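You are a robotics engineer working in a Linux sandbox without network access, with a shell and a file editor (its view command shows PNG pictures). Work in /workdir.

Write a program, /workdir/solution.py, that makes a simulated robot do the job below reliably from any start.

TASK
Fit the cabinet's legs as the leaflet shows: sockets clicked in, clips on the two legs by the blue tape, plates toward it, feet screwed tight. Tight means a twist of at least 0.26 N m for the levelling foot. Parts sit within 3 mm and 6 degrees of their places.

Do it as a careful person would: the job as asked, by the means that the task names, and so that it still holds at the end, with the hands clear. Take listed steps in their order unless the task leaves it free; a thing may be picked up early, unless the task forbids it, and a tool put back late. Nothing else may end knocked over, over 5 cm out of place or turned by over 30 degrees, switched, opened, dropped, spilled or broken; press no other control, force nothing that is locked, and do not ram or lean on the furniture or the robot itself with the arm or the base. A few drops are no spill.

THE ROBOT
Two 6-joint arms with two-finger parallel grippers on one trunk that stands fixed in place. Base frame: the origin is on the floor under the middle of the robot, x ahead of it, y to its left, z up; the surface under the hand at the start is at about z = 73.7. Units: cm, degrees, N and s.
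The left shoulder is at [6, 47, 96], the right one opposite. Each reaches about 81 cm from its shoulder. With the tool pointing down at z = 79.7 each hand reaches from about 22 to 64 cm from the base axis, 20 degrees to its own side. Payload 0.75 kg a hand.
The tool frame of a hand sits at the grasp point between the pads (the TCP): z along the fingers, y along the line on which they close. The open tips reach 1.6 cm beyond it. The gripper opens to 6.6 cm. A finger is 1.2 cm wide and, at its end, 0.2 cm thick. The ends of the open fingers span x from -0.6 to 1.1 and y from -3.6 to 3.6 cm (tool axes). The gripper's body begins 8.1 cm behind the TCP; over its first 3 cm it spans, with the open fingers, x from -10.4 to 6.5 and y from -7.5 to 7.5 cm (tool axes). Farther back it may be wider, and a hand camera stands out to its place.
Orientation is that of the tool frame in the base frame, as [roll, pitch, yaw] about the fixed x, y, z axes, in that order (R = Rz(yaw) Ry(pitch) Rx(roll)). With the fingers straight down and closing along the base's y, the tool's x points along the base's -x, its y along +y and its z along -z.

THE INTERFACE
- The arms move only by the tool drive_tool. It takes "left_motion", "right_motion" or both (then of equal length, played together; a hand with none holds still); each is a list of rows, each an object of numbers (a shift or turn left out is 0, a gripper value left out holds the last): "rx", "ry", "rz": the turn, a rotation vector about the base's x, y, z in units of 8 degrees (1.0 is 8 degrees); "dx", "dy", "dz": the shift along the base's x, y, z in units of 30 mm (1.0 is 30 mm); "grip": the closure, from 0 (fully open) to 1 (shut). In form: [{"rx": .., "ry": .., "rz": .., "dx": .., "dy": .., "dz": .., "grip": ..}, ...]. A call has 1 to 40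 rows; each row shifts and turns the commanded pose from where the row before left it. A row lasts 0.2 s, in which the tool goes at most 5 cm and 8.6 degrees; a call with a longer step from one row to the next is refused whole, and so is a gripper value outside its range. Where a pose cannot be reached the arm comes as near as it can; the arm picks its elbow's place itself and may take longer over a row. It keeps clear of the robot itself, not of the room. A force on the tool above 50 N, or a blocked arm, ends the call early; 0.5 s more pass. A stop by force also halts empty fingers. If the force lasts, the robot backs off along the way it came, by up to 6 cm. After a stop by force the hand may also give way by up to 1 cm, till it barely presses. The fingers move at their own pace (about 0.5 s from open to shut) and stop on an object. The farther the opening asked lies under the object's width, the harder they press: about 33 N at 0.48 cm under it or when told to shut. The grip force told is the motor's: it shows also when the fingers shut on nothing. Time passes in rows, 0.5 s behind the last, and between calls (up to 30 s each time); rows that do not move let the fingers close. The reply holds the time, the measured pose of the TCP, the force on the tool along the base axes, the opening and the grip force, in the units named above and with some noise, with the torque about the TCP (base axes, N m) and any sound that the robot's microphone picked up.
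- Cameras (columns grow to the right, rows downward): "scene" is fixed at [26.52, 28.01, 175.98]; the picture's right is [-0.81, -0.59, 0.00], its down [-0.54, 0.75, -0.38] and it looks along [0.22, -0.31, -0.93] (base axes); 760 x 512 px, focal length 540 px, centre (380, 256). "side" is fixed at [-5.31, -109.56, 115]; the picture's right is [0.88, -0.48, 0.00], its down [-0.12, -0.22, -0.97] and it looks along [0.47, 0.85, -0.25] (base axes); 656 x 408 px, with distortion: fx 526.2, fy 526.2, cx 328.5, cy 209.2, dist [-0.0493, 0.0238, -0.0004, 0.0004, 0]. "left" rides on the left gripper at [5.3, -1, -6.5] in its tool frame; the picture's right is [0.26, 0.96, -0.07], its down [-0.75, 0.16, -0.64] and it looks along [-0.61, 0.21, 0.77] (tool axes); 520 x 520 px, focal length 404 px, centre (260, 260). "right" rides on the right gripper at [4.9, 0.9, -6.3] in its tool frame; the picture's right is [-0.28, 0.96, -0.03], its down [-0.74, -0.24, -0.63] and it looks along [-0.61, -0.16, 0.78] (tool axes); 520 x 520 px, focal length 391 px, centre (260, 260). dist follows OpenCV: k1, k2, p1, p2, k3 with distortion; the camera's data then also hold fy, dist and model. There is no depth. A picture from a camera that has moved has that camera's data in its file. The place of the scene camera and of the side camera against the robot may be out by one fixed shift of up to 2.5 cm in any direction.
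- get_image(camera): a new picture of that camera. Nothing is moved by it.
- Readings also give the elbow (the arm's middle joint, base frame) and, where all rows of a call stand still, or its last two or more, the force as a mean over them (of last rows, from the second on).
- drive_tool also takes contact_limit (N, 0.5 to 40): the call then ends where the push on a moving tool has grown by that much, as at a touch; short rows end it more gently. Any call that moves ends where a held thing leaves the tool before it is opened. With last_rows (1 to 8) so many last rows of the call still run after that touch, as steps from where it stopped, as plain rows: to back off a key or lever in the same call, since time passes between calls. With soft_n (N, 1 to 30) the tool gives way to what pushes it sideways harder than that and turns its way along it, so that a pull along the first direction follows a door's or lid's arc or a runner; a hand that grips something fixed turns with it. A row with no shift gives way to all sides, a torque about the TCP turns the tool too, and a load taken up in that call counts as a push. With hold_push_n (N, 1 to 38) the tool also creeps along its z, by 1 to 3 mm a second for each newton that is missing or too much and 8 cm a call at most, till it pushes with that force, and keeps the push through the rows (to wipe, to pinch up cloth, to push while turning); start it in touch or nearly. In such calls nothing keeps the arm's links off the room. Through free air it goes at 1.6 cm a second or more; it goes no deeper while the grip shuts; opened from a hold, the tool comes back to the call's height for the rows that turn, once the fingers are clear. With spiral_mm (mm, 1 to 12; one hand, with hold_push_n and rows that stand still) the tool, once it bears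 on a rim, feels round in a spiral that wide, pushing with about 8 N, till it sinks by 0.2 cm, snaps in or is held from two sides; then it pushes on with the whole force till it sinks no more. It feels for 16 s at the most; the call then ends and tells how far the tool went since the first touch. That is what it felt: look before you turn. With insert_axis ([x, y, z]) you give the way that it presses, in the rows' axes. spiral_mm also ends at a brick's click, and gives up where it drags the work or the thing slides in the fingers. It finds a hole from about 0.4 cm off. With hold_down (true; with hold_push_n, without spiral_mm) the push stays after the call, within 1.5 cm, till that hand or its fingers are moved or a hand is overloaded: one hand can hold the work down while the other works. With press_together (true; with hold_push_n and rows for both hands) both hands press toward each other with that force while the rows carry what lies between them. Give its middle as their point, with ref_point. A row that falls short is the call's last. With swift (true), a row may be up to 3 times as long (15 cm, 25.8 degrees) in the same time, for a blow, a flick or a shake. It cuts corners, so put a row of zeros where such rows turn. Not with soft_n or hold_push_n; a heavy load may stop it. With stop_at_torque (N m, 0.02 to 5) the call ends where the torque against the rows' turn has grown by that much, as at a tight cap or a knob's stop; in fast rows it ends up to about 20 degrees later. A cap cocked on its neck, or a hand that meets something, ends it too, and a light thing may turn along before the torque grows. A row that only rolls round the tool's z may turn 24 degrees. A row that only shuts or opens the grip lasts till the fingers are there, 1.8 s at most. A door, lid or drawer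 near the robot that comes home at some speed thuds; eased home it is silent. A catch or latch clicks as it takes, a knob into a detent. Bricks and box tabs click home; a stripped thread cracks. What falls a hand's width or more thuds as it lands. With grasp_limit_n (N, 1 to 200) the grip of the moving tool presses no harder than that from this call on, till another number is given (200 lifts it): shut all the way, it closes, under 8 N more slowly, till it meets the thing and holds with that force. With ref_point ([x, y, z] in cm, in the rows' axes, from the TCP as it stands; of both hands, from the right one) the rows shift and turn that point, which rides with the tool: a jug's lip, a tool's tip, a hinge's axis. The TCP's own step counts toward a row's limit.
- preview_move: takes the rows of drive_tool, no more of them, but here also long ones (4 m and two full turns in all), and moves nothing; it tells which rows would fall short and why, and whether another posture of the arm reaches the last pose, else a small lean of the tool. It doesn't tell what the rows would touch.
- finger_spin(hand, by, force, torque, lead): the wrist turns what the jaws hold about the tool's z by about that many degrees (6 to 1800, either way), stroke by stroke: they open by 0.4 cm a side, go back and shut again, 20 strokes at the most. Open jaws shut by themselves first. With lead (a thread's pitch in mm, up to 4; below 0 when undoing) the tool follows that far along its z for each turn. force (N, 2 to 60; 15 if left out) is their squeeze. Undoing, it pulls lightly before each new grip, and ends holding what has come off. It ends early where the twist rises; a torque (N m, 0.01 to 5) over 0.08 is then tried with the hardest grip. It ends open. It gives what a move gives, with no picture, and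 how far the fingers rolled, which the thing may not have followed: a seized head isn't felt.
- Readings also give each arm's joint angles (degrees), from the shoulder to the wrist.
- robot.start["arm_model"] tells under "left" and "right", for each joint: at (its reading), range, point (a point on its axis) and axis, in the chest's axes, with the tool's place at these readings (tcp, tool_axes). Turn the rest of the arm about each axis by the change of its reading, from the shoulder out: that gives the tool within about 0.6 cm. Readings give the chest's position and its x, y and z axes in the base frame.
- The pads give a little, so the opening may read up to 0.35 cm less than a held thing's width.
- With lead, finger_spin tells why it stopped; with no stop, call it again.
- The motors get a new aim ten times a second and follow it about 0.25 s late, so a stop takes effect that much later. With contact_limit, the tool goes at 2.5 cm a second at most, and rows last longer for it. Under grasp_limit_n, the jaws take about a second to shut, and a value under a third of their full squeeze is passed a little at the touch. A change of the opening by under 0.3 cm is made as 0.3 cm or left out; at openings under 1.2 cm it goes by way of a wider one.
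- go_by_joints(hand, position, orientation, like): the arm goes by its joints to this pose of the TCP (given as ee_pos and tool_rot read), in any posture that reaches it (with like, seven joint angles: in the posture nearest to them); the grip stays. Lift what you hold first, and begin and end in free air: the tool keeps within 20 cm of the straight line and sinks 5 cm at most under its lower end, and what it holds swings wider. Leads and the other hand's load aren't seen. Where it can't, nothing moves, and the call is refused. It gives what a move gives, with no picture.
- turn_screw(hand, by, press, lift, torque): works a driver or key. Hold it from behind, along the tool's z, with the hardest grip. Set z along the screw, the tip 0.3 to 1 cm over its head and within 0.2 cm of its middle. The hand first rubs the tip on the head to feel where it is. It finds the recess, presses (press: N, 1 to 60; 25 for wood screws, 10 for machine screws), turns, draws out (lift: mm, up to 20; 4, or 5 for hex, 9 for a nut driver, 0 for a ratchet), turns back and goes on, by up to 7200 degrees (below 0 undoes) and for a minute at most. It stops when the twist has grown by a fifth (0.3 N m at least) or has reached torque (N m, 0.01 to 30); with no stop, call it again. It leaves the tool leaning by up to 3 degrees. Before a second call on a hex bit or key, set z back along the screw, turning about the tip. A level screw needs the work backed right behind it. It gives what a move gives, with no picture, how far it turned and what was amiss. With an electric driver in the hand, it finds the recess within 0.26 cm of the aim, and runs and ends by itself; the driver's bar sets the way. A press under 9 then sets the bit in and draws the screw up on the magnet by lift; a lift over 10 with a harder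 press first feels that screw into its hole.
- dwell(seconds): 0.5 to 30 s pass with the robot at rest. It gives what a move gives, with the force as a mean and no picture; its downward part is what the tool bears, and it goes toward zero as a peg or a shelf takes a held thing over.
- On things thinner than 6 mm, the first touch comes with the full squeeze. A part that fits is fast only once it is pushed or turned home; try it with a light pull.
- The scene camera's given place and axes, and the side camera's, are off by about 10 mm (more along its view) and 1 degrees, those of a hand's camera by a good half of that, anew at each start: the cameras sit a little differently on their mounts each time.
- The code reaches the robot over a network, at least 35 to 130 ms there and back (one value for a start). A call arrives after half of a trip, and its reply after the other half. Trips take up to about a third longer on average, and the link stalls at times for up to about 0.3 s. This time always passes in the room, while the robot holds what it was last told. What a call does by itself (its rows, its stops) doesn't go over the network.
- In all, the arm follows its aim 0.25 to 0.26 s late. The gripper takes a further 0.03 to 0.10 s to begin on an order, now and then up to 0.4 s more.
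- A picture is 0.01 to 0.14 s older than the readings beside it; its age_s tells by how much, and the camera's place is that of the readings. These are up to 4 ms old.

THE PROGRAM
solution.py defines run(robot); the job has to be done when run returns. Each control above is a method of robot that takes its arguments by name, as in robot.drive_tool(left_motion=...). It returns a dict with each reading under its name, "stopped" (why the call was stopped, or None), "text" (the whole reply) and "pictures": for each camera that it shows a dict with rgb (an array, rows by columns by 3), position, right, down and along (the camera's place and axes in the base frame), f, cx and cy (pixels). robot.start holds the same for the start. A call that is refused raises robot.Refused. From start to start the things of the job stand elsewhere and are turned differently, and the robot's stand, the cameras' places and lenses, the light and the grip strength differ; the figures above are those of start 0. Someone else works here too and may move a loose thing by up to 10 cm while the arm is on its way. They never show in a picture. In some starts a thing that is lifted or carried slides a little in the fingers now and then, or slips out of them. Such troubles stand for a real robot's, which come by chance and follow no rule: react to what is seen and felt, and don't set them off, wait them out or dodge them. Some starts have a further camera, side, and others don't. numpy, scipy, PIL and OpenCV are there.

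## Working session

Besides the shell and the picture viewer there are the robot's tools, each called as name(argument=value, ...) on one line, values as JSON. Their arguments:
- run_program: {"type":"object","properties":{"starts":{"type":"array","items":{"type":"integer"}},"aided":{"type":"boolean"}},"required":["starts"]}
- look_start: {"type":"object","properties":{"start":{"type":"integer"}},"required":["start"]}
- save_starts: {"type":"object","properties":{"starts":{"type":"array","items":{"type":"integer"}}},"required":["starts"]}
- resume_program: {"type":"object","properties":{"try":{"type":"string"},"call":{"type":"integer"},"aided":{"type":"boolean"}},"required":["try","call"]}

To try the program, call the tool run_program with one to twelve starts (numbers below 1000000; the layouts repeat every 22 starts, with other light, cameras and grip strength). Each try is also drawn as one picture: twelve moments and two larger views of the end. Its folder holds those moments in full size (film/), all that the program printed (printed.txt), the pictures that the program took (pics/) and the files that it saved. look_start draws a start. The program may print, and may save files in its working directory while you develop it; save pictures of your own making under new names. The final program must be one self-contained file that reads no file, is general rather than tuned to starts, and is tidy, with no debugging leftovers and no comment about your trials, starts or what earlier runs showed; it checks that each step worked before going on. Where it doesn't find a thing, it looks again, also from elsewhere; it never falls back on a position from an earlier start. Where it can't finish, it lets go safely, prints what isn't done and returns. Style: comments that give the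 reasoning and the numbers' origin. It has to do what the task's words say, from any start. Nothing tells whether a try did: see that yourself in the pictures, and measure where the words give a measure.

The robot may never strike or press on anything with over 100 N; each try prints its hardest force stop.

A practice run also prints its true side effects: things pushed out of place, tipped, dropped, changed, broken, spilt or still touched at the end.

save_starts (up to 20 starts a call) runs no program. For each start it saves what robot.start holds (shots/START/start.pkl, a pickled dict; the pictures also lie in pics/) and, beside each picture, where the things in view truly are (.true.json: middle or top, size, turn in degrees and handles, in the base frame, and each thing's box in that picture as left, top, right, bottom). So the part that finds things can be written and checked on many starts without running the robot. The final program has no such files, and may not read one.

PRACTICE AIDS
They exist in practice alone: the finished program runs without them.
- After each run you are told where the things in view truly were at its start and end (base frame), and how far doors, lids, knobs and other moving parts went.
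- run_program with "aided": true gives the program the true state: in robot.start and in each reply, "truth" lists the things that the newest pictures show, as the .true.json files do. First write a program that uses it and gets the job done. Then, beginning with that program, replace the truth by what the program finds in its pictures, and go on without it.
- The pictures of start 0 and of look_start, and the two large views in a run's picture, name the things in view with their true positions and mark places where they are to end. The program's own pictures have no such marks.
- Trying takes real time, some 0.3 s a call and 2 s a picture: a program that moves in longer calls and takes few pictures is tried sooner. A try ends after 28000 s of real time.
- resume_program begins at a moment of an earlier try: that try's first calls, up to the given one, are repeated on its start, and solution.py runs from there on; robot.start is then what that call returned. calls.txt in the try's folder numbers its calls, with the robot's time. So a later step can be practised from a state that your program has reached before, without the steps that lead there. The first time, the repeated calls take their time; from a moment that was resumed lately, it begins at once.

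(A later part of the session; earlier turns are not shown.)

run_program(starts=[129,122,116,126,127,128,131,130,125], aided=true)

```text
start 129: the program ran to its end; ended at 1473 s after 856 calls; force stops 0; side effects: none; picture: runs/023_start129/film.png
truly, at the start (base frame, cm): cabinet floor panel middle [53.3, 12.1, 74.9], turned -97.0 degrees; cabinet leg middle [40.3, -24.9, 79.0], turned -74.0 degrees; kick board clip middle [36.2, 47.9, 74.9], turned -76.0 degrees; cabinet leg middle [48.4, -22.9, 79.0], turned 104.0 degrees; kick board clip middle [37.1, 37.1, 74.9], turned -82.0 degrees; cabinet leg middle [56.5, -20.9, 79.0], turned 11.0 degrees; cabinet leg middle [64.5, -18.9, 79.0], turned 101.0 degrees; leg socket middle [45.2, 52.2, 76.5], turned 112.0 degrees; levelling foot middle [42.2, -32.9, 76.1], turned -167.0 degrees; leg socket middle [48.7, 43.8, 76.5], turned 110.0 degrees; levelling foot middle [50.3, -30.9, 76.1], turned 94.0 degrees; leg socket middle [53.6, 55.6, 76.5], turned 112.0 degrees; levelling foot middle [58.4, -28.9, 76.1], turned -125.0 degrees; leg socket middle [57.0, 47.3, 76.5], turned 112.0 degrees; levelling foot middle [66.5, -26.9, 76.1], turned 159.0 degrees
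truly, at the end (base frame, cm): cabinet floor panel middle [42.2, 2.7, 74.9], turned -91.0 degrees; cabinet leg middle [50.8, -11.0, 81.3], turned -91.0 degrees; kick board clip middle [32.9, 16.5, 79.4], turned -91.0 degrees; cabinet leg middle [32.8, -10.5, 81.3], turned 89.0 degrees; kick board clip middle [32.3, -10.5, 79.4], turned -92.0 degrees; cabinet leg middle [33.4, 16.5, 81.3], turned 89.0 degrees; cabinet leg middle [51.5, 16.1, 81.3], turned 89.0 degrees; leg socket middle [51.5, 16.1, 76.5], turned 89.0 degrees; levelling foot middle [33.4, 16.5, 85.9], turned 152.0 degrees; leg socket middle [32.8, -10.6, 76.5], turned 89.0 degrees; levelling foot middle [50.8, -11.0, 85.9], turned 46.0 degrees; leg socket middle [50.9, -11.1, 76.5], turned 89.0 degrees; levelling foot middle [32.8, -10.5, 85.9], turned -163.0 degrees; leg socket middle [33.5, 16.6, 76.5], turned 89.0 degrees; levelling foot middle [51.5, 16.1, 85.9], turned 137.0 degrees; socket block middle [50.8, 49.6, 74.9], turned -68.0 degrees
putting the panel back: the panel doesn't go all the way back
putting the panel back: the panel doesn't go all the way back
All legs are fitted.

start 122: the program ran to its end; ended at 1469 s after 877 calls; force stops 0; side effects: none; picture: runs/023_start122/film.png
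truly, at the start (base frame, cm): cabinet floor panel middle [51.4, 6.5, 74.0], turned -91.0 degrees; cabinet leg middle [40.2, -25.4, 78.0], turned 96.0 degrees; kick board clip middle [35.5, 42.4, 74.0], turned -36.0 degrees; cabinet leg middle [48.1, -24.6, 78.0], turned 96.0 degrees; kick board clip middle [34.7, 35.0, 74.0], turned -109.0 degrees; cabinet leg middle [56.0, -23.7, 78.0], turned 3.0 degrees; cabinet leg middle [63.8, -22.9, 78.0], turned 96.0 degrees; leg socket middle [52.8, 49.2, 75.6], turned -109.0 degrees; levelling foot middle [41.0, -33.2, 75.2], turned -88.0 degrees; leg socket middle [50.0, 41.1, 75.6], turned -109.0 degrees; levelling foot middle [48.9, -32.3, 75.2], turned -85.0 degrees; leg socket middle [60.9, 46.4, 75.6], turned -109.0 degrees; levelling foot middle [56.8, -31.5, 75.2], turned -169.0 degrees; leg socket middle [58.1, 38.3, 75.6], turned -109.0 degrees; levelling foot middle [64.6, -30.7, 75.2], turned 170.0 degrees; leg block middle [52.4, -28.1, 74.2], turned -84.0 degrees
truly, at the end (base frame, cm): cabinet floor panel middle [51.7, 1.2, 74.0], turned -94.0 degrees; cabinet leg middle [59.4, -12.2, 80.2], turned 86.0 degrees; kick board clip middle [43.6, 14.7, 78.3], turned -92.0 degrees; cabinet leg middle [42.3, -11.2, 80.2], turned 86.0 degrees; kick board clip middle [41.9, -11.2, 78.3], turned -95.0 degrees; cabinet leg middle [44.0, 14.7, 80.2], turned -3.0 degrees; cabinet leg middle [61.1, 13.5, 80.2], turned 86.0 degrees; leg socket middle [42.3, -11.1, 75.6], turned -94.0 degrees; levelling foot middle [42.3, -11.2, 84.6], turned 71.0 degrees; leg socket middle [61.1, 13.6, 75.6], turned -94.0 degrees; levelling foot middle [59.4, -12.2, 84.6], turned 55.0 degrees; leg socket middle [59.5, -12.2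, 75.6], turned 86.0 degrees; levelling foot middle [44.0, 14.7, 84.6], turned -20.0 degrees; leg socket middle [44.0, 14.7, 75.6], turned -94.0 degrees; levelling foot middle [61.1, 13.5, 84.6], turned -24.0 degrees; socket block middle [55.4, 43.8, 74.0], turned -109.0 degrees
putting the panel back: the panel doesn't go all the way back
putting the panel back: the panel doesn't go all the way back
All legs are fitted.

start 116: the program ran to its end; ended at 1622 s after 921 calls; force stops 0; side effects: none; picture: runs/023_start116/film.png
truly, at the start (base frame, cm): cabinet floor panel middle [50.7, 6.6, 74.8], turned -89.0 degrees; cabinet leg middle [38.3, -23.8, 78.8], turned 87.0 degrees; kick board clip middle [38.3, 42.6, 74.8], turned -29.0 degrees; cabinet leg middle [46.3, -24.3, 78.8], turned 1.0 degrees; kick board clip middle [46.9, 37.9, 74.8], turned -101.0 degrees; cabinet leg middle [54.3, -24.8, 78.8], turned -98.0 degrees; cabinet leg middle [62.4, -25.3, 78.8], turned 172.0 degrees; leg socket middle [63.1, 47.8, 76.4], turned -112.0 degrees; levelling foot middle [37.8, -31.7, 75.9], turned 57.0 degrees; leg socket middle [59.8, 39.7, 76.4], turned -112.0 degrees; levelling foot middle [45.8, -32.2, 75.9], turned 96.0 degrees; leg socket middle [71.2, 44.4, 76.4], turned -112.0 degrees; levelling foot middle [53.9, -32.7, 75.9], turned 51.0 degrees; leg socket middle [67.8, 36.4, 76.4], turned -112.0 degrees; levelling foot middle [61.9, -33.2, 75.9], turned -23.0 degrees; leg block middle [50.1, -28.6, 75.0], turned -93.0 degrees
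truly, at the end (base frame, cm): cabinet floor panel middle [50.6, 2.2, 74.8], turned -89.0 degrees; cabinet leg middle [59.7, -10.6, 81.0], turned 91.0 degrees; kick board clip middle [41.8, -11.0, 79.1], turned -91.0 degrees; cabinet leg middle [42.2, -11.1, 81.0], turned 1.0 degrees; kick board clip middle [41.1, 15.0, 79.1], turned -86.0 degrees; cabinet leg middle [41.6, 15.1, 81.0], turned -89.0 degrees; cabinet leg middle [59.0, 15.5, 81.0], turned -179.0 degrees; leg socket middle [59.0, 15.6, 76.4], turned -89.0 degrees; levelling foot middle [41.6, 15.1, 85.5], turned 157.0 degrees; leg socket middle [41.6, 15.1, 76.4], turned -89.0 degrees; levelling foot middle [59.7, -10.6, 85.5], turned 165.0 degrees; leg socket middle [42.2, -11.1, 76.4], turned -89.0 degrees; levelling foot middle [42.2, -11.1, 85.5], turned 134.0 degrees; leg socket middle [59.7, -10.7, 76.4], turned -89.0 degrees; levelling foot middle [59.0, 15.5, 85.5], turned 96.0 degrees; leg block middle [50.0, -28.6, 75.0], turned -94.0 degrees
All legs are fitted.

start 126: the program ran to its end; ended at 1618 s after 927 calls; force stops 0; side effects: none; picture: runs/023_start126/film.png
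truly, at the start (base frame, cm): cabinet floor panel middle [53.2, 5.4, 74.0], turned -69.0 degrees; cabinet leg middle [38.4, -27.3, 78.4], turned 100.0 degrees; kick board clip middle [41.0, 46.1, 74.0], turned -84.0 degrees; cabinet leg middle [47.0, -25.8, 78.4], turned 100.0 degrees; kick board clip middle [40.2, 33.7, 74.0], turned -78.0 degrees; cabinet leg middle [55.7, -24.3, 78.4], turned -83.0 degrees; cabinet leg middle [64.3, -22.8, 78.4], turned -75.0 degrees; leg socket middle [49.2, 47.4, 75.7], turned 96.0 degrees; levelling foot middle [39.9, -35.9, 75.3], turned -128.0 degrees; leg socket middle [50.3, 38.0, 75.7], turned 96.0 degrees; levelling foot middle [48.5, -34.4, 75.3], turned -82.0 degrees; leg socket middle [58.7, 48.5, 75.7], turned 96.0 degrees; levelling foot middle [57.2, -32.8, 75.3], turned -171.0 degrees; leg socket middle [59.7, 39.0, 75.7], turned 96.0 degrees; levelling foot middle [65.8, -31.3, 75.3], turned 82.0 degrees; leg block middle [52.1, -29.4, 74.2], turned -80.0 degrees
truly, at the end (base frame, cm): cabinet floor panel middle [52.6, 1.4, 74.0], turned -87.0 degrees; cabinet leg middle [62.7, -12.5, 80.8], turned 93.0 degrees; kick board clip middle [41.9, 15.1, 78.8], turned -86.0 degrees; cabinet leg middle [43.7, -13.3, 80.8], turned 93.0 degrees; kick board clip middle [43.2, -13.3, 78.8], turned -90.0 degrees; cabinet leg middle [42.4, 15.2, 80.8], turned 3.0 degrees; cabinet leg middle [61.4, 16.1, 80.8], turned -87.0 degrees; leg socket middle [62.8, -12.5, 75.7], turned 93.0 degrees; levelling foot middle [42.4, 15.2, 85.7], turned -144.0 degrees; leg socket middle [42.4, 15.3, 75.7], turned 93.0 degrees; levelling foot middle [43.7, -13.3, 85.7], turned -114.0 degrees; leg socket middle [43.7, -13.4, 75.7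], turned 93.0 degrees; levelling foot middle [62.7, -12.5, 85.7], turned 141.0 degrees; leg socket middle [61.5, 16.1, 75.7], turned 93.0 degrees; levelling foot middle [61.4, 16.1, 85.7], turned 73.0 degrees; socket block middle [54.5, 43.2, 74.0], turned -84.0 degrees
All legs are fitted.

start 127: the program ran to its end; ended at 1493 s after 891 calls; force stops 0; side effects: none; picture: runs/023_start127/film.png
truly, at the start (base frame, cm): cabinet floor panel middle [50.7, -1.7, 74.8], turned -85.0 degrees; cabinet leg middle [34.2, -33.5, 78.7], turned 4.0 degrees; kick board clip middle [42.6, 39.0, 74.8], turned -38.0 degrees; cabinet leg middle [42.0, -32.6, 78.7], turned 96.0 degrees; kick board clip middle [37.4, 29.8, 74.8], turned -139.0 degrees; cabinet leg middle [49.9, -31.7, 78.7], turned 96.0 degrees; cabinet leg middle [57.8, -30.8, 78.7], turned 96.0 degrees; leg socket middle [63.2, 34.9, 76.4], turned -86.0 degrees; levelling foot middle [35.0, -41.3, 75.9], turned -127.0 degrees; leg socket middle [63.8, 26.3, 76.4], turned -86.0 degrees; levelling foot middle [42.9, -40.4, 75.9], turned -125.0 degrees; leg socket middle [71.8, 35.5, 76.4], turned -86.0 degrees; levelling foot middle [50.8, -39.5, 75.9], turned -157.0 degrees; leg socket middle [72.4, 26.9, 76.4], turned -86.0 degrees; levelling foot middle [58.7, -38.6, 75.9], turned -21.0 degrees; leg block middle [46.4, -36.1, 75.0], turned -84.0 degrees
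truly, at the end (base frame, cm): cabinet floor panel middle [49.0, 0.8, 74.8], turned -84.0 degrees; cabinet leg middle [58.8, -11.2, 81.0], turned 6.0 degrees; kick board clip middle [41.2, -12.9, 79.1], turned -87.0 degrees; cabinet leg middle [41.7, -12.9, 80.9], turned 96.0 degrees; kick board clip middle [38.7, 12.7, 79.1], turned -81.0 degrees; cabinet leg middle [39.1, 12.8, 80.9], turned 96.0 degrees; cabinet leg middle [56.3, 14.5, 80.9], turned -174.0 degrees; leg socket middle [39.2, 12.8, 76.4], turned -84.0 degrees; levelling foot middle [41.7, -12.9, 85.3], turned -1.0 degrees; leg socket middle [56.3, 14.5, 76.4], turned -84.0 degrees; levelling foot middle [58.8, -11.2, 85.3], turned -16.0 degrees; leg socket middle [58.8, -11.2, 76.4], turned -84.0 degrees; levelling foot middle [39.1, 12.8, 85.3], turned -39.0 degrees; leg socket middle [41.7, -12.9, 76.4], turned -84.0 degrees; levelling foot middle [56.3, 14.5, 85.3], turned 125.0 degrees; leg block middle [46.4, -36.2, 75.0], turned -83.0 degrees
back right socket: the fingers missed the socket
All legs are fitted.

start 128: the program ran to its end; ended at 1508 s after 894 calls; force stops 0; side effects: none; picture: runs/023_start128/film.png
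truly, at the start (base frame, cm): cabinet floor panel middle [55.5, 1.9, 74.4], turned -96.0 degrees; cabinet leg middle [43.2, -24.1, 78.7], turned 80.0 degrees; kick board clip middle [44.4, 42.3, 74.4], turned -95.0 degrees; cabinet leg middle [51.5, -25.6, 78.7], turned -6.0 degrees; kick board clip middle [44.3, 31.2, 74.4], turned -86.0 degrees; cabinet leg middle [59.9, -27.0, 78.7], turned 175.0 degrees; cabinet leg middle [68.2, -28.5, 78.7], turned 80.0 degrees; leg socket middle [59.6, 42.8, 76.1], turned 82.0 degrees; levelling foot middle [41.7, -32.4, 75.6], turned -162.0 degrees; leg socket middle [58.2, 33.7, 76.1], turned 82.0 degrees; levelling foot middle [50.1, -33.8, 75.6], turned 116.0 degrees; leg socket middle [68.7, 41.5, 76.1], turned 79.0 degrees; levelling foot middle [58.4, -35.3, 75.6], turned -47.0 degrees; leg socket middle [67.3, 32.4, 76.1], turned 82.0 degrees; levelling foot middle [66.8, -36.8, 75.6], turned 161.0 degrees; leg block middle [55.0, -30.5, 74.6], turned -100.0 degrees
truly, at the end (base frame, cm): cabinet floor panel middle [55.9, 1.4, 74.4], turned -89.0 degrees; cabinet leg middle [65.3, -12.2, 81.0], turned 91.0 degrees; kick board clip middle [45.8, 14.9, 79.0], turned -86.0 degrees; cabinet leg middle [47.0, -12.6, 81.0], turned 1.0 degrees; kick board clip middle [46.5, -12.6, 79.0], turned -91.0 degrees; cabinet leg middle [46.3, 14.9, 81.0], turned -179.0 degrees; cabinet leg middle [64.7, 15.4, 81.0], turned 91.0 degrees; leg socket middle [64.7, 15.4, 76.1], turned 91.0 degrees; levelling foot middle [47.0, -12.6, 85.7], turned -155.0 degrees; leg socket middle [46.3, 15.0, 76.1], turned 91.0 degrees; levelling foot middle [46.3, 14.9, 85.7], turned 152.0 degrees; leg socket middle [65.4, -12.2, 76.1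], turned 91.0 degrees; levelling foot middle [65.3, -12.2, 85.7], turned -30.0 degrees; leg socket middle [47.0, -12.7, 76.1], turned 91.0 degrees; levelling foot middle [64.7, 15.4, 85.7], turned -162.0 degrees; leg block middle [54.9, -30.6, 74.6], turned -100.0 degrees
back left foot: the foot can't be made out in the fingers
All legs are fitted.

start 131: the program ran to its end; ended at 1413 s after 816 calls; force stops 0; side effects: none; picture: runs/023_start131/film.png
truly, at the start (base frame, cm): cabinet floor panel middle [48.4, -5.0, 74.3], turned -89.0 degrees; cabinet leg middle [35.6, -30.2, 78.3], turned 83.0 degrees; kick board clip middle [42.3, 36.4, 74.3], turned -114.0 degrees; cabinet leg middle [43.5, -31.2, 78.3], turned 83.0 degrees; kick board clip middle [50.2, 26.6, 74.3], turned -102.0 degrees; cabinet leg middle [51.5, -32.1, 78.3], turned -102.0 degrees; cabinet leg middle [59.4, -33.1, 78.3], turned 83.0 degrees; leg socket middle [63.7, 31.2, 75.9], turned -101.0 degrees; levelling foot middle [34.6, -38.1, 75.5], turned 127.0 degrees; leg socket middle [62.1, 22.7, 75.9], turned -101.0 degrees; levelling foot middle [42.6, -39.0, 75.5], turned -100.0 degrees; leg socket middle [72.3, 29.6, 75.9], turned -101.0 degrees; levelling foot middle [50.5, -40.0, 75.5], turned -17.0 degrees; leg socket middle [70.7, 21.1, 75.9], turned -101.0 degrees; levelling foot middle [58.5, -41.0, 75.5], turned 91.0 degrees; leg block middle [47.0, -35.7, 74.5], turned -97.0 degrees
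truly, at the end (base frame, cm): cabinet floor panel middle [48.0, -0.6, 74.3], turned -90.0 degrees; cabinet leg middle [56.7, -13.7, 80.5], turned 90.0 degrees; kick board clip middle [38.8, -13.7, 78.7], turned -91.0 degrees; cabinet leg middle [39.3, -13.7, 80.5], turned 90.0 degrees; kick board clip middle [38.7, 12.4, 78.7], turned -89.0 degrees; cabinet leg middle [39.2, 12.4, 80.5], turned -90.0 degrees; cabinet leg middle [56.6, 12.5, 80.5], turned 90.0 degrees; leg socket middle [39.2, 12.4, 75.9], turned -90.0 degrees; levelling foot middle [39.2, 12.4, 85.0], turned -148.0 degrees; leg socket middle [56.6, 12.5, 75.9], turned -90.0 degrees; levelling foot middle [39.3, -13.7, 85.0], turned -63.0 degrees; leg socket middle [39.3, -13.7, 75.9], turned -90.0 degrees; levelling foot middle [56.7, -13.7, 85.0], turned 47.0 degrees; leg socket middle [56.7, -13.7, 75.9], turned -90.0 degrees; levelling foot middle [56.6, 12.5, 85.0], turned -162.0 degrees; leg block middle [46.9, -35.8, 74.5], turned -97.0 degrees
All legs are fitted.

start 130: the program ran to its end; ended at 1699 s after 970 calls; force stops 0; side effects: none; picture: runs/023_start130/film.png
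truly, at the start (base frame, cm): cabinet floor panel middle [55.8, 5.8, 74.5], turned -126.0 degrees; cabinet leg middle [45.6, -30.3, 78.4], turned 75.0 degrees; kick board clip middle [44.5, 36.5, 74.5], turned -95.0 degrees; cabinet leg middle [53.3, -32.2, 78.4], turned -18.0 degrees; kick board clip middle [45.7, 29.4, 74.5], turned -110.0 degrees; cabinet leg middle [60.9, -34.1, 78.4], turned -103.0 degrees; cabinet leg middle [68.6, -36.0, 78.4], turned 76.0 degrees; leg socket middle [65.5, 42.4, 76.0], turned -130.0 degrees; levelling foot middle [43.7, -37.9, 75.6], turned -134.0 degrees; leg socket middle [60.0, 35.8, 76.0], turned -130.0 degrees; levelling foot middle [51.4, -39.8, 75.6], turned -83.0 degrees; leg socket middle [72.1, 36.9, 76.0], turned -130.0 degrees; levelling foot middle [59.0, -41.7, 75.6], turned -142.0 degrees; leg socket middle [66.5, 30.3, 76.0], turned -130.0 degrees; levelling foot middle [66.7, -43.6, 75.6], turned 109.0 degrees; leg block middle [56.1, -37.0, 74.6], turned -104.0 degrees
truly, at the end (base frame, cm): cabinet floor panel middle [51.8, -5.6, 74.5], turned -110.0 degrees; cabinet leg middle [55.5, -20.6, 80.6], turned 70.0 degrees; kick board clip middle [39.0, -14.6, 78.7], turned -110.0 degrees; cabinet leg middle [39.4, -14.8, 80.6], turned -20.0 degrees; kick board clip middle [47.6, 9.5, 78.7], turned -108.0 degrees; cabinet leg middle [48.0, 9.4, 80.6], turned -20.0 degrees; cabinet leg middle [64.2, 3.6, 80.6], turned 70.0 degrees; leg socket middle [64.2, 3.6, 76.0], turned -110.0 degrees; levelling foot middle [64.2, 3.6, 85.0], turned -11.0 degrees; leg socket middle [48.1, 9.4, 76.0], turned -110.0 degrees; levelling foot middle [55.5, -20.6, 85.0], turned 4.0 degrees; leg socket middle [39.4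, -14.9, 76.0], turned -110.0 degrees; levelling foot middle [39.4, -14.8, 85.0], turned -35.0 degrees; leg socket middle [55.5, -20.7, 76.0], turned -110.0 degrees; levelling foot middle [48.0, 9.4, 85.0], turned -117.0 degrees; leg block middle [56.0, -37.0, 74.6], turned -104.0 degrees
back left foot: the fingers don't get round the foot
putting the panel back: the panel doesn't go all the way back
putting the panel back: the panel doesn't go all the way back
All legs are fitted.

start 125: the program ran to its end; ended at 1569 s after 922 calls; force stops 0; side effects: none; picture: runs/023_start125/film.png
truly, at the start (base frame, cm): cabinet floor panel middle [51.3, 7.5, 74.5], turned -108.0 degrees; cabinet leg middle [44.0, -26.2, 78.4], turned 94.0 degrees; kick board clip middle [51.4, 42.7, 74.5], turned -43.0 degrees; cabinet leg middle [51.8, -25.6, 78.4], turned 94.0 degrees; kick board clip middle [39.5, 32.2, 74.5], turned -118.0 degrees; cabinet leg middle [59.7, -25.0, 78.4], turned -90.0 degrees; cabinet leg middle [67.5, -24.4, 78.4], turned 91.0 degrees; leg socket middle [61.9, 40.2, 76.1], turned -88.0 degrees; levelling foot middle [44.6, -34.0, 75.6], turned -154.0 degrees; leg socket middle [62.2, 31.7, 76.1], turned -88.0 degrees; levelling foot middle [52.4, -33.4, 75.6], turned -59.0 degrees; leg socket middle [70.5, 40.6, 76.1], turned -88.0 degrees; levelling foot middle [60.3, -32.8, 75.6], turned -85.0 degrees; leg socket middle [70.8, 32.0, 76.1], turned -88.0 degrees; levelling foot middle [68.1, -32.2, 75.6], turned 47.0 degrees
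truly, at the end (base frame, cm): cabinet floor panel middle [51.6, 7.2, 74.5], turned -102.0 degrees; cabinet leg middle [57.2, -7.1, 80.6], turned 78.0 degrees; kick board clip middle [40.3, -3.6, 78.8], turned -104.0 degrees; cabinet leg middle [40.7, -3.6, 80.6], turned 168.0 degrees; kick board clip middle [45.5, 21.7, 78.8], turned -103.0 degrees; cabinet leg middle [45.9, 21.6, 80.6], turned -12.0 degrees; cabinet leg middle [62.6, 18.0, 80.6], turned 168.0 degrees; leg socket middle [46.0, 21.5, 76.1], turned -102.0 degrees; levelling foot middle [40.7, -3.6, 84.9], turned 60.0 degrees; leg socket middle [62.6, 18.0, 76.1], turned -102.0 degrees; levelling foot middle [45.9, 21.6, 84.9], turned -135.0 degrees; leg socket middle [57.3, -7.1, 76.1], turned -102.0 degrees; levelling foot middle [57.2, -7.1, 84.9], turned 112.0 degrees; leg socket middle [40.6, -3.5, 76.1], turned -102.0 degrees; levelling foot middle [62.6, 18.0, 84.9], turned -82.0 degrees
All legs are fitted.
```

```bash
cd /workdir && cat lg.sh && for s in 129 122 130; do echo "== $s"; grep -v "stops so far" runs/023_start$s/log.txt | grep -n -E "slide|slid|putting|shove" | cut -c1-260; done
```

```text
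#!/bin/bash
# lg.sh run from_pattern count
f=$(ls -d runs/$1* | head -1)/log.txt
grep -A${3:-30} -m1 -- "$2" $f | grep -v '  block \|survey' | sed 's/ goal az.*ln [0-9]*//; s/ sl [0-9.-]*//' | cut -c1-${4:-150}
== 129
67: 211 #32 c146 slide [53.15 12.25 75.74 -0.00 -0.00 -96.71] [39.16 3.25 75.74 -0.00 -0.00 -90.79] 55.69
72: 243 #34 c164   slid [-0.22 0.28 0.00 0.00 0.00 -0.00] l[30.47 17.22 78.20] az -14 ln 0 sl 20.7 Fz 0 Tz -0.08 gap 4.02 r[30.00 -10.04 78.27] az 16 ln 8 sl 17.1 Fz -0 Tz 0.06 gap 4.06
294:1412 #82 c828 == putting the panel back 0
298:1415 #83 c830   shove 90 4.00 left (-5, -5)
300:1435 #84 c836   shoved l[26.89 3.23 76.23] az -1 ln 6 sl 9.6 Fz 10 Tz 0.50 gap 6.40 off[-1.40 -0.38 0.25] goal az -1 ln 5
304:1442 #85 c840 PRINT putting the panel back: the panel doesn't go all the way back
305:1442 #85 c840 == putting the panel back 1
312:1454 #87 c850 PRINT putting the panel back: the panel doesn't go all the way back
== 122
55: 192 #31 c127 slide [51.32 7.00 74.92 -0.00 -0.00 -90.60] [38.88 3.12 74.92 -0.00 -0.00 -90.36] 55.64
60: 222 #33 c144   slid [0.03 0.07 0.00 0.00 0.00 -0.08] l[30.51 16.05 77.32] az -10 ln 0 sl 19.9 Fz -0 Tz -0.18 gap 3.83 r[30.26 -9.67 77.35] az 10 ln 0 sl 14.9 Fz 0 Tz 0.02 gap 3.83
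266:1324 #81 c801 == putting the panel back 0
270:1327 #82 c803   shove 90 13.50 left (-10, -10)
272:1368 #83 c811   shoved l[37.97 3.23 75.62] az -4 ln 10 sl 2.7 Fz 2 Tz 0.18 gap 6.57 off[0.58 0.12 0.40] goal az -5 ln 10
276:1374 #84 c815 PRINT putting the panel back: the panel doesn't go all the way back
277:1374 #84 c815 == putting the panel back 1
284:1386 #86 c826 PRINT putting the panel back: the panel doesn't go all the way back
== 130
58: 209 #31 c132 slide [55.20 5.92 75.19 -0.00 -0.00 -124.73] [41.53 0.02 75.19 -0.00 -0.00 -101.83] 58.94
63: 249 #33 c154   slid [0.01 -0.03 0.00 0.00 0.00 0.15] l[35.63 14.23 77.50] az -27 ln 0 sl 15.2 Fz 0 Tz 0.02 gap 3.84 r[30.48 -10.83 77.67] az 3 ln 0 sl 15.7 Fz 1 Tz -0.11 gap 3.84
288:1585 #88 c919 == putting the panel back 0
292:1588 #89 c921   shove 90 13.50 left (0, 0)
294:1632 #90 c931   shoved l[38.15 -0.22 75.49] az -20 ln 0 sl 2.4 Fz 3 Tz 0.02 gap 6.60 off[0.48 0.21 -0.05] goal az -21 ln 0
298:1639 #91 c935 PRINT putting the panel back: the panel doesn't go all the way back
299:1639 #91 c935 == putting the panel back 1
306:1651 #93 c945 PRINT putting the panel back: the panel doesn't go all the way back
```

View /workdir/runs/023_start129/film.png

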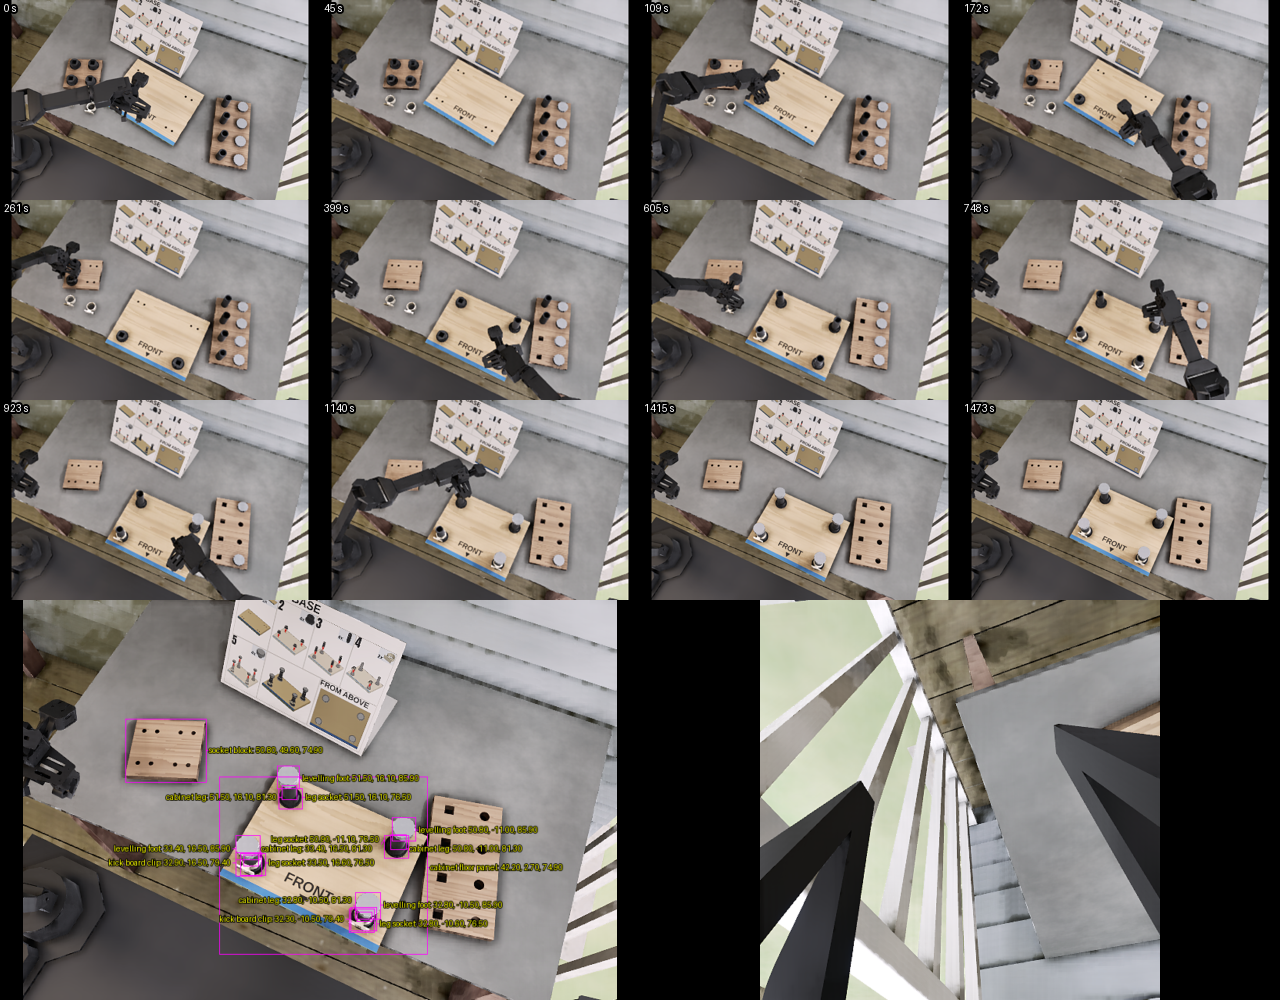

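```bash
cd /workdir && cat src/60_bench.py
```

```text
# ---------------------------------------------------------------------------
# The bench: what is where, and the looks that keep this true
# ---------------------------------------------------------------------------

STEPS = ("socket", "leg", "clip", "foot")  # the leaflet's order
# The least likeness in the scene picture, where clutter reaches 0.7 (0.4 for the clip's thin outline).
SURE = {"socket": 0.78, "leg": 0.72, "clip": 0.42, "foot": 0.8}
PANEL_DOUBT = (1.0, 1.0, 0.05, 0.2, 0.2, 3.0)


@functools.lru_cache
def hand_points(opening):
    """Points on the hand's underside: the fingers, the cross that its body forms, the camera."""
    half, points = opening / 2, []
    for share in np.linspace(0, 1, 12):
        width, thickness = 0.6 + 1.9 * share, min(0.3 + 4.8 * share, 4.2)
        finger = oblong(-width, width, half, half + thickness, 1.8 - 9.9 * share)
        points += [finger, finger * [1, -1, 1]]
    body = [oblong(-4, 4, -7.5, 7.5, -8.1), oblong(-10.4, 6.5, -2.5, 2.5, -8.1), oblong(4, 6.8, -2.3, 2.3, -5.4)]
    return np.vstack(points + [along(face, 1.2)[0] for face in body])


class Bench:
    def __init__(self, robot):
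        self.link = Link(robot)
        self.arms = [Arm(self.link, side) for side in ("left", "right")]
        self.shapes, self.panel, self.edge, self.scene_pose = None, None, None, None
        self.blocks, self.loose = {}, []
        self.fitted = {corner: {} for corner in CORNERS}  # by kind, with poses in the panel's frame

    @property
    def scale(self):
        return self.panel.shape.scale

    @property
    def table(self):
        return self.panel.place[2] - PANEL[2] * self.scale

    @property
    def boards(self):
        return [self.panel] + list(self.blocks.values())

    def stack(self, corner):
        return {kind: thing.at(self.panel.pose @ thing.pose) for kind, thing in self.fitted[corner].items()}

    def parts(self, but_near=None):
        """All parts on the bench, or those that aren't at or under the given point."""
        parts = self.loose + [thing for corner in CORNERS for thing in self.stack(corner).values()]
        return [part for part in parts
                if but_near is None or norm((part.place - but_near)[:2]) > 2.5 or part.place[2] > but_near[2] + 4]

    def clutter(self):
        """What spoils the outline of a dark load by lying behind it."""
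        return self.parts() + [Thing(self.shapes["print"], self.panel.pose)]

    def arm_for(self, corner):
        return self.arms["right" in corner]

    def seat(self, kind, corner):
        """Where a part belongs, in the panel's frame."""
        height = {"socket": 0, "foot": self.shapes["socket"].height + self.shapes["leg"].height}
        return frame(np.array(CORNERS[corner]) * self.scale + UP * height.get(kind, self.shapes["socket"].height))

    def standing(self, kind, place, yaw):
        """A loose part upright at this place: in its block, or else on its stem."""
        board = next((board for board in self.boards if board.outside(place) < 0), None)
        sunk = board is not None and board.kind == HOMES.get(kind)
        level = (board.place[2] if board else self.table) + (0 if sunk else self.shapes[kind].stem)
        return Thing(self.shapes[kind], upright([*place[:2], level], yaw), sunk)

    # Getting about

    def room(self, pose, opening, at=None, load=None):
        """How far the hand and its load stay from everything, apart from what is at the point where they work."""
        points = hand_points(min(opening, OPENING))
        points = carry(pose, np.vstack([points] + ([body[::4] for body in load.bodies] if load else [])))
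        gaps = [np.maximum(norm((points - other.place)[:, :2], axis=1) - other.shape.radius,
                           np.maximum(points[:, 2] - other.top[2], other.place[2] - points[:, 2]))
                for other in self.parts(but_near=at) if norm((other.place - pose[:3, 3])[:2]) < 22]
        gaps += [np.maximum(board.outside(points), points[:, 2] - board.place[2])
                 for board in self.boards if at is None or board.outside(at) > 0]
        return min([gap.min() for gap in gaps] + [9.0])

    def travel(self, arm, goal, grip=None):
        """Goes up, over everything near the way, and down to the goal, with the other arm out of the way."""
        for other in self.arms:
            if other is not arm and norm(other.tool[:3, 3] - self.rest(other)[:3, 3]) > 6:
                self.fly(other, self.rest(other))
        self.fly(arm, goal, grip)

    def fly(self, arm, goal, grip=None):
        here = arm.tool
        way = np.linspace(here[:2, 3], goal[:2, 3], 30)
        tops = [part.top[2] for part in self.parts() if norm(way - part.place[:2], axis=1).min() < 11]
        hang = norm(carry(arm.load.pose, -UP * arm.load.shape.stem)) if arm.load else 2.0
        level = max(tops + [TABLE_GUESS + 4]) + hang + 2.5
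        if norm(way[-1] - way[0]) < 0.4:
            level = 0
        first, last = (arm.eased(raised(pose, max(level - pose[2, 3], 0))) for pose in (here, goal))
        arm.move(*arm.sweep(first, last), arm.eased(goal), pace=3.5 if arm.load else 4.3, grip=grip)

    @staticmethod
    def rest(arm):
        """Before its own shoulder, where it hides nothing from the scene camera."""
        return frame(arm.shoulder + [19, np.sign(arm.shoulder[1]) * 4, 5], DOWN)

    def park(self):
        for arm in self.arms:
            if arm.command is None:
                arm.back_off()
            if norm(arm.tool[:3, 3] - self.rest(arm)[:3, 3]) > 3:
                self.fly(arm, self.rest(arm))

    # Looking

    def view(self, arm, margin=0.06):
        return View(self.link.picture(arm.side), arm.tool @ arm.mount, finger_bodies(arm.tool, arm.gap, margin))

    def look_at(self, arm, part, axes, distance=13.0):
        """A view of the whole part, with the tool's axes as given, from no nearer than the open hand has room."""
        for further in range(30):
            pose = arm.looking(axes, (part.place + part.top) / 2, distance + part.shape.height / 2 + further)
            axes = arm.eased(pose)[:3, :3]
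            if pose[2, 3] > part.top[2] + 3.5 and arm.slack(pose) > 0.3 and self.room(pose, OPENING) > 1.2:
                break
        self.travel(arm, pose, OPENING)
        return self.view(arm)

    def calibrate(self):
        self.park()
        picture = self.link.picture("scene")
        scene = View(picture, camera_pose(picture))
        rough, middle = panel_by_its_tape(scene), np.array([np.mean(WORK_AREA), 0, TABLE_GUESS])
        for arm in self.arms:
            if rough is None:
                self.travel(arm, arm.looking(leaning(arm.outward(middle), 0), middle, 55), OPENING)
                rough = panel_by_its_tape(self.view(arm, 0.7))
        if rough is None:
            raise Trouble("the panel isn't to be seen")
        calibration = Calibration(self.arms, *rough)
        calibration.misses(calibration.values)
        for arm in self.arms:
            sights = 0
            for look in LOOKS:
                self.travel(arm, look_pose(arm, calibration.panel, look), OPENING)
                view = self.view(arm, 0.7)
                radius, turn = (10, 9) if sights == 0 else (5, 6)
                fit = find_panel(view, calibration.panel, radius, turn, (4, 4, 3, 4, 4, 5))
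                log("cal", arm.side, look, fit, to_six(inv(calibration.panel.pose) @ fit.pose))  #DEV
                if fit.support > 0.85 and fit.count > 70:
                    calibration.add(arm, view, fit)
                    sights += 1
            if sights < 6:
                raise Trouble(f"the {arm.side} hand can't make out the panel")
        log("calibrated", calibration.values, calibration.misses(calibration.values)[41:].std())  #DEV
        if calibration.misses(calibration.values).std() > 3:
            raise Trouble("the looks at the panel disagree")
        self.panel = calibration.panel
        self.shapes = make_shapes(self.scale)
        # With the panel known, the scene camera's own error shows.
        guesses = [self.panel.at(spun(raised(self.panel.pose, height), turn))
                   for height in (-3, 0, 3) for turn in (-2, 0, 2)]
        pose = (peaks(scene, guesses, grid(8, 0.3), 2.0, scene.mask([]), 1) or [self.panel.pose])[0]
        fit = Fit(scene, self.panel.at(pose), (3, 3, 3, 1, 1, 1), (6, 4, 3, 2, 2))
        self.scene_pose = self.panel.pose @ inv(fit.pose) @ scene.pose

    def note_panel(self, pose):
        pose = upright([*pose[:2, 3], self.panel.place[2]], yaw_of(pose))
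        for part in self.loose:
            if self.panel.outside(part.place) < 0:
                part.pose = pose @ inv(self.panel.pose) @ part.pose
        self.panel = self.panel.at(pose)

    def survey(self):
        """Finds the panel, the blocks and all loose parts anew, in the scene picture."""
        self.park()
        view = View(self.link.picture("scene"), self.scene_pose)
        known, self.loose = [part for part in self.loose if part.kind == "socket"], []
        fit = Fit(view, self.panel, PANEL_DOUBT, (4, 3, 2), self.parts())
        rough = panel_by_its_tape(view) if fit.support < 0.8 else None
        if rough:
            self.note_panel(rough[0])
            fit = Fit(view, self.panel, PANEL_DOUBT, (8, 5, 3, 2), self.parts())
        if fit.support < 0.6:
            raise Trouble("the panel isn't to be seen")
        self.note_panel(fit.pose)
        if self.edge is None:
            self.edge = table_edge(view, self.table, self.panel)
        found = []
        for kind in ("socket", "clip", "leg", "foot"):  # a socket's hole is like a leg, a clip like a foot
            level = self.table + (BOARDS[HOMES[kind]][2] * self.scale if kind in HOMES else 0)
            for mark, thing in spot(view, Thing(self.shapes[kind], frame([np.mean(WORK_AREA), 0, level])), 66, 12):
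                taken = near_any(thing, found + self.parts())
                behind = view.read(view.mask(bodies_of(self.parts())), view.project(thing.top))
                if mark > SURE[kind] and not taken and not behind and carry(inv(self.edge), thing.place)[0] > -2:
                    found.append(thing)
        for name in set(HOMES.values()):
            unseen = Thing(self.shapes[name], frame(UP * (self.table + BOARDS[name][2] * self.scale)))
            inside = [part for part in found if HOMES.get(part.kind) == name and self.panel.outside(part.place) > 0]
            block = find_block(view, self.blocks.pop(name, unseen), inside, found)
            if block:
                self.blocks[name] = block
        for thing in found:
            pixel, yaw = view.project(thing.top)[None], yaw_of(thing.pose)
            part = self.standing(thing.kind, thing.place, yaw)
            if part.sunk:
                yaw = yaw_of(self.blocks[HOMES[thing.kind]].pose)
            elif part.kind == "socket" and known:
                yaw += quarter_turns(part, min(known, key=lambda other: norm(other.place - part.place)))
            self.loose.append(self.standing(thing.kind, view.on_level(pixel, part.top[2])[0], yaw))
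        log("survey", self.edge[0, 3], yaw_of(self.edge), *self.boards, *self.loose)  #DEV

    def search(self, kind):
        """Looks for a loose part that the scene picture doesn't show, with each hand over its side of the table."""
        for arm, (ahead, inward) in itertools.product(self.arms, ((36, 0), (55, 0), (52, 22), (36, 22), (42, 44))):
            guess = self.standing(kind, arm.shoulder + [ahead, -np.sign(arm.shoulder[1]) * inward, 0], 0)
            view = self.look_at(arm, guess, leaning(arm.outward(guess.place), 0), 32.0)
            for mark, thing in spot(view, guess, 15, 6, self.parts(), (1.0, 1.0, 2.0, 0.7, 0.7, 15.0)):
                log("  search", mark, thing)  #DEV
                if mark > SURE[kind] and not near_any(thing, self.parts()):
                    self.loose.append(self.standing(kind, thing.place, yaw_of(thing.pose)))
                    return self.loose[-1]
        raise Trouble(f"no loose {kind} is to be seen")

    def see_panel(self, view, others=()):
        """The panel's pose just as this view has it, so with the view's own small errors."""
        others = self.parts() + list(others)
        pose = self.with_sockets(view, Fit(view, self.panel, PANEL_DOUBT, (14, 8, 5, 3, 3), others), others, 0)
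        if pose is None:
            pose = self.with_sockets(view, find_panel(view, self.panel, 3, 6, PANEL_DOUBT, others), others, 50)
        if pose is None:
            raise Trouble("the panel isn't where it was")
        self.note_panel(pose)
        return pose

    def with_sockets(self, view, fit, others, least):
        """Refines a fit of the panel by the sockets on it; from near by, they tell more than its edge.

        Gives None if the picture speaks against it, or confirms fewer than the least number of points."""
        pose, weight, pull = fit.pose, fit.weight + np.diag(1 / np.square(PANEL_DOUBT)), np.zeros(6)
        fits = [fit]
        for stack in self.fitted.values():
            if "socket" in stack:
                socket = stack["socket"].at(pose @ stack["socket"].pose)
                rest = [other for other in others if other.kind != "socket" or norm(other.place - socket.place) > 4]
                fit = max((Fit(view, socket, PANEL_DOUBT, reaches, rest, about=pose)
                           for reaches in ((14, 8, 5, 3, 3), (30, 20, 12, 6, 3, 3))), key=lambda fit: fit.closeness)
                fits.append(fit)
                if fit.support > 0.75:
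                    weight = weight + fit.weight
                    pull += fit.weight @ to_six(inv(pose) @ fit.pose @ inv(stack["socket"].pose))
        pose = pose @ from_six(np.linalg.solve(weight, pull))
        log("  panel", *[f for f in fits if f.count], to_six(inv(self.panel.pose) @ pose), self.panel.at(pose))  #DEV
        if fits[0].support > 0.8 and fits[0].count > 60:  # so much of the panel itself is proof enough
            fits = fits[:1]
        confirmed = sum(fit.support * fit.count for fit in fits)
        count = sum(fit.count for fit in fits if fit.count >= 12)
        return pose if confirmed >= max(0.7 * count, least) else None

    def look_with_load(self, arm, tool, target):
        """Goes near the tool pose, to where the load doesn't hide the target, and sees the load and the panel.

        A dark load shows well only with the bare panel behind it."""
        view, best = View(self.link.robot.start["pictures"][arm.side], tool), (-np.inf, None)
        bodies = bodies_of(self.clutter())
        ahead = unit(np.cross(tool[:3, 1], UP))
        least = min(self.room(raised(tool, 2.0), arm.gap, target, arm.load) - 0.2, 1.5)
        for forward, sideways, height in itertools.product((-6, -3, 0, 3), (-8, -5.5, -3, 0, 3, 5.5, 8), (3, 6, 9)):
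            pose = shifted(tool, ahead * forward + tool[:3, 1] * sideways + UP * height)
            load = arm.load.at(pose @ arm.load.pose)
            view.pose = pose @ arm.mount
            hidden = view.mask(finger_bodies(pose, arm.gap, 0.1) + load.bodies, 6)
            worth = -view.read(hidden, view.project(target + disc(2.4, 0))).mean()
            if load.shape.tint == DARK:
                pixels = view.project(carry(load.pose, disc(2.0, -load.shape.stem)))
                off_panel = self.panel.outside(view.on_level(pixels, self.panel.place[2])) > 0
                worth -= 2 * np.mean(off_panel | view.read(view.mask(bodies), pixels))
            worth -= 0.03 * norm([forward, sideways, height]) + max(1 - arm.slack(pose), 0)
            if worth > best[0]:  # the way on from there is straight
                room = min(self.room(between(pose, raised(tool, 2.0), share), arm.gap, target, arm.load)
                           for share in (0, 0.3, 0.6))
                best = max(best, (worth - 3 * max(least - room, 0), pose), key=lambda pair: pair[0])
        self.travel(arm, best[1])
        self.check_load(arm)
        view = self.view(arm)
        self.see_load(arm, view)
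        return view, self.see_panel(view)

    @staticmethod
    def check_load(arm):
        if arm.gap < 0.8:
            kind, arm.load = arm.load.kind, None
            raise Trouble(f"the {kind} slipped out of the fingers")

    def see_load(self, arm, view):
        """Finds how the part lies in the fingers, where it may have slid or swung."""
        load = arm.load.at(arm.tool @ arm.load.pose)
        up, across = load.pose[:3, 2], arm.tool[:3, 1]
        ahead = unit(np.cross(across, up))
        grip = frame(carry(load.pose, UP * GRIPS[load.kind][0] * self.scale), np.c_[ahead, np.cross(up, ahead), up])
        turns = FLUTE_TURNS if load.kind in ("foot", "clip") else [0]
        others = self.clutter() if load.shape.tint == DARK else []
        load.sunk = load.kind == "leg"  # its tenon is left out until the body is found

        def best_fit(poses):
            return max((Fit(view, load.at(spun(pose, turn)), (0.3, 0.15, 0.3, 1.5, 4.0, 4.0), (12, 8, 5, 3, 3),
                            others, pose @ inv(load.pose) @ grip) for pose in poses for turn in turns),
                       key=lambda fit: fit.closeness)

        fit = best_fit([load.pose])
        if fit.support < 0.85:
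            swung = [load.at(grip @ frame(axes=rot_y(angle)) @ inv(grip) @ load.pose) for angle in range(-24, 25, 4)]
            slides = grid(1.5, 0.1) @ np.array([ahead, up, across])
            poses = [pose for guess in swung for pose in peaks(view, [guess], slides, 3.5, view.mask(view.cover), 1)]
            moved = best_fit(poses or [load.pose])
            if moved.closeness > fit.closeness + 0.08:
                fit = moved
        if load.kind == "leg":
            load.sunk = False
            fit = best_fit([spun(fit.pose, tenon_turn(view, fit.thing, others))])
        log("  load", fit, to_six(inv(grip) @ fit.pose @ inv(load.pose) @ grip), fit.thing)  #DEV
        if fit.support < 0.6:
            raise Trouble(f"the {load.kind} can't be made out in the fingers")
        arm.load = load.at(inv(arm.tool) @ fit.pose)
        view.cover += fit.thing.bodies
```

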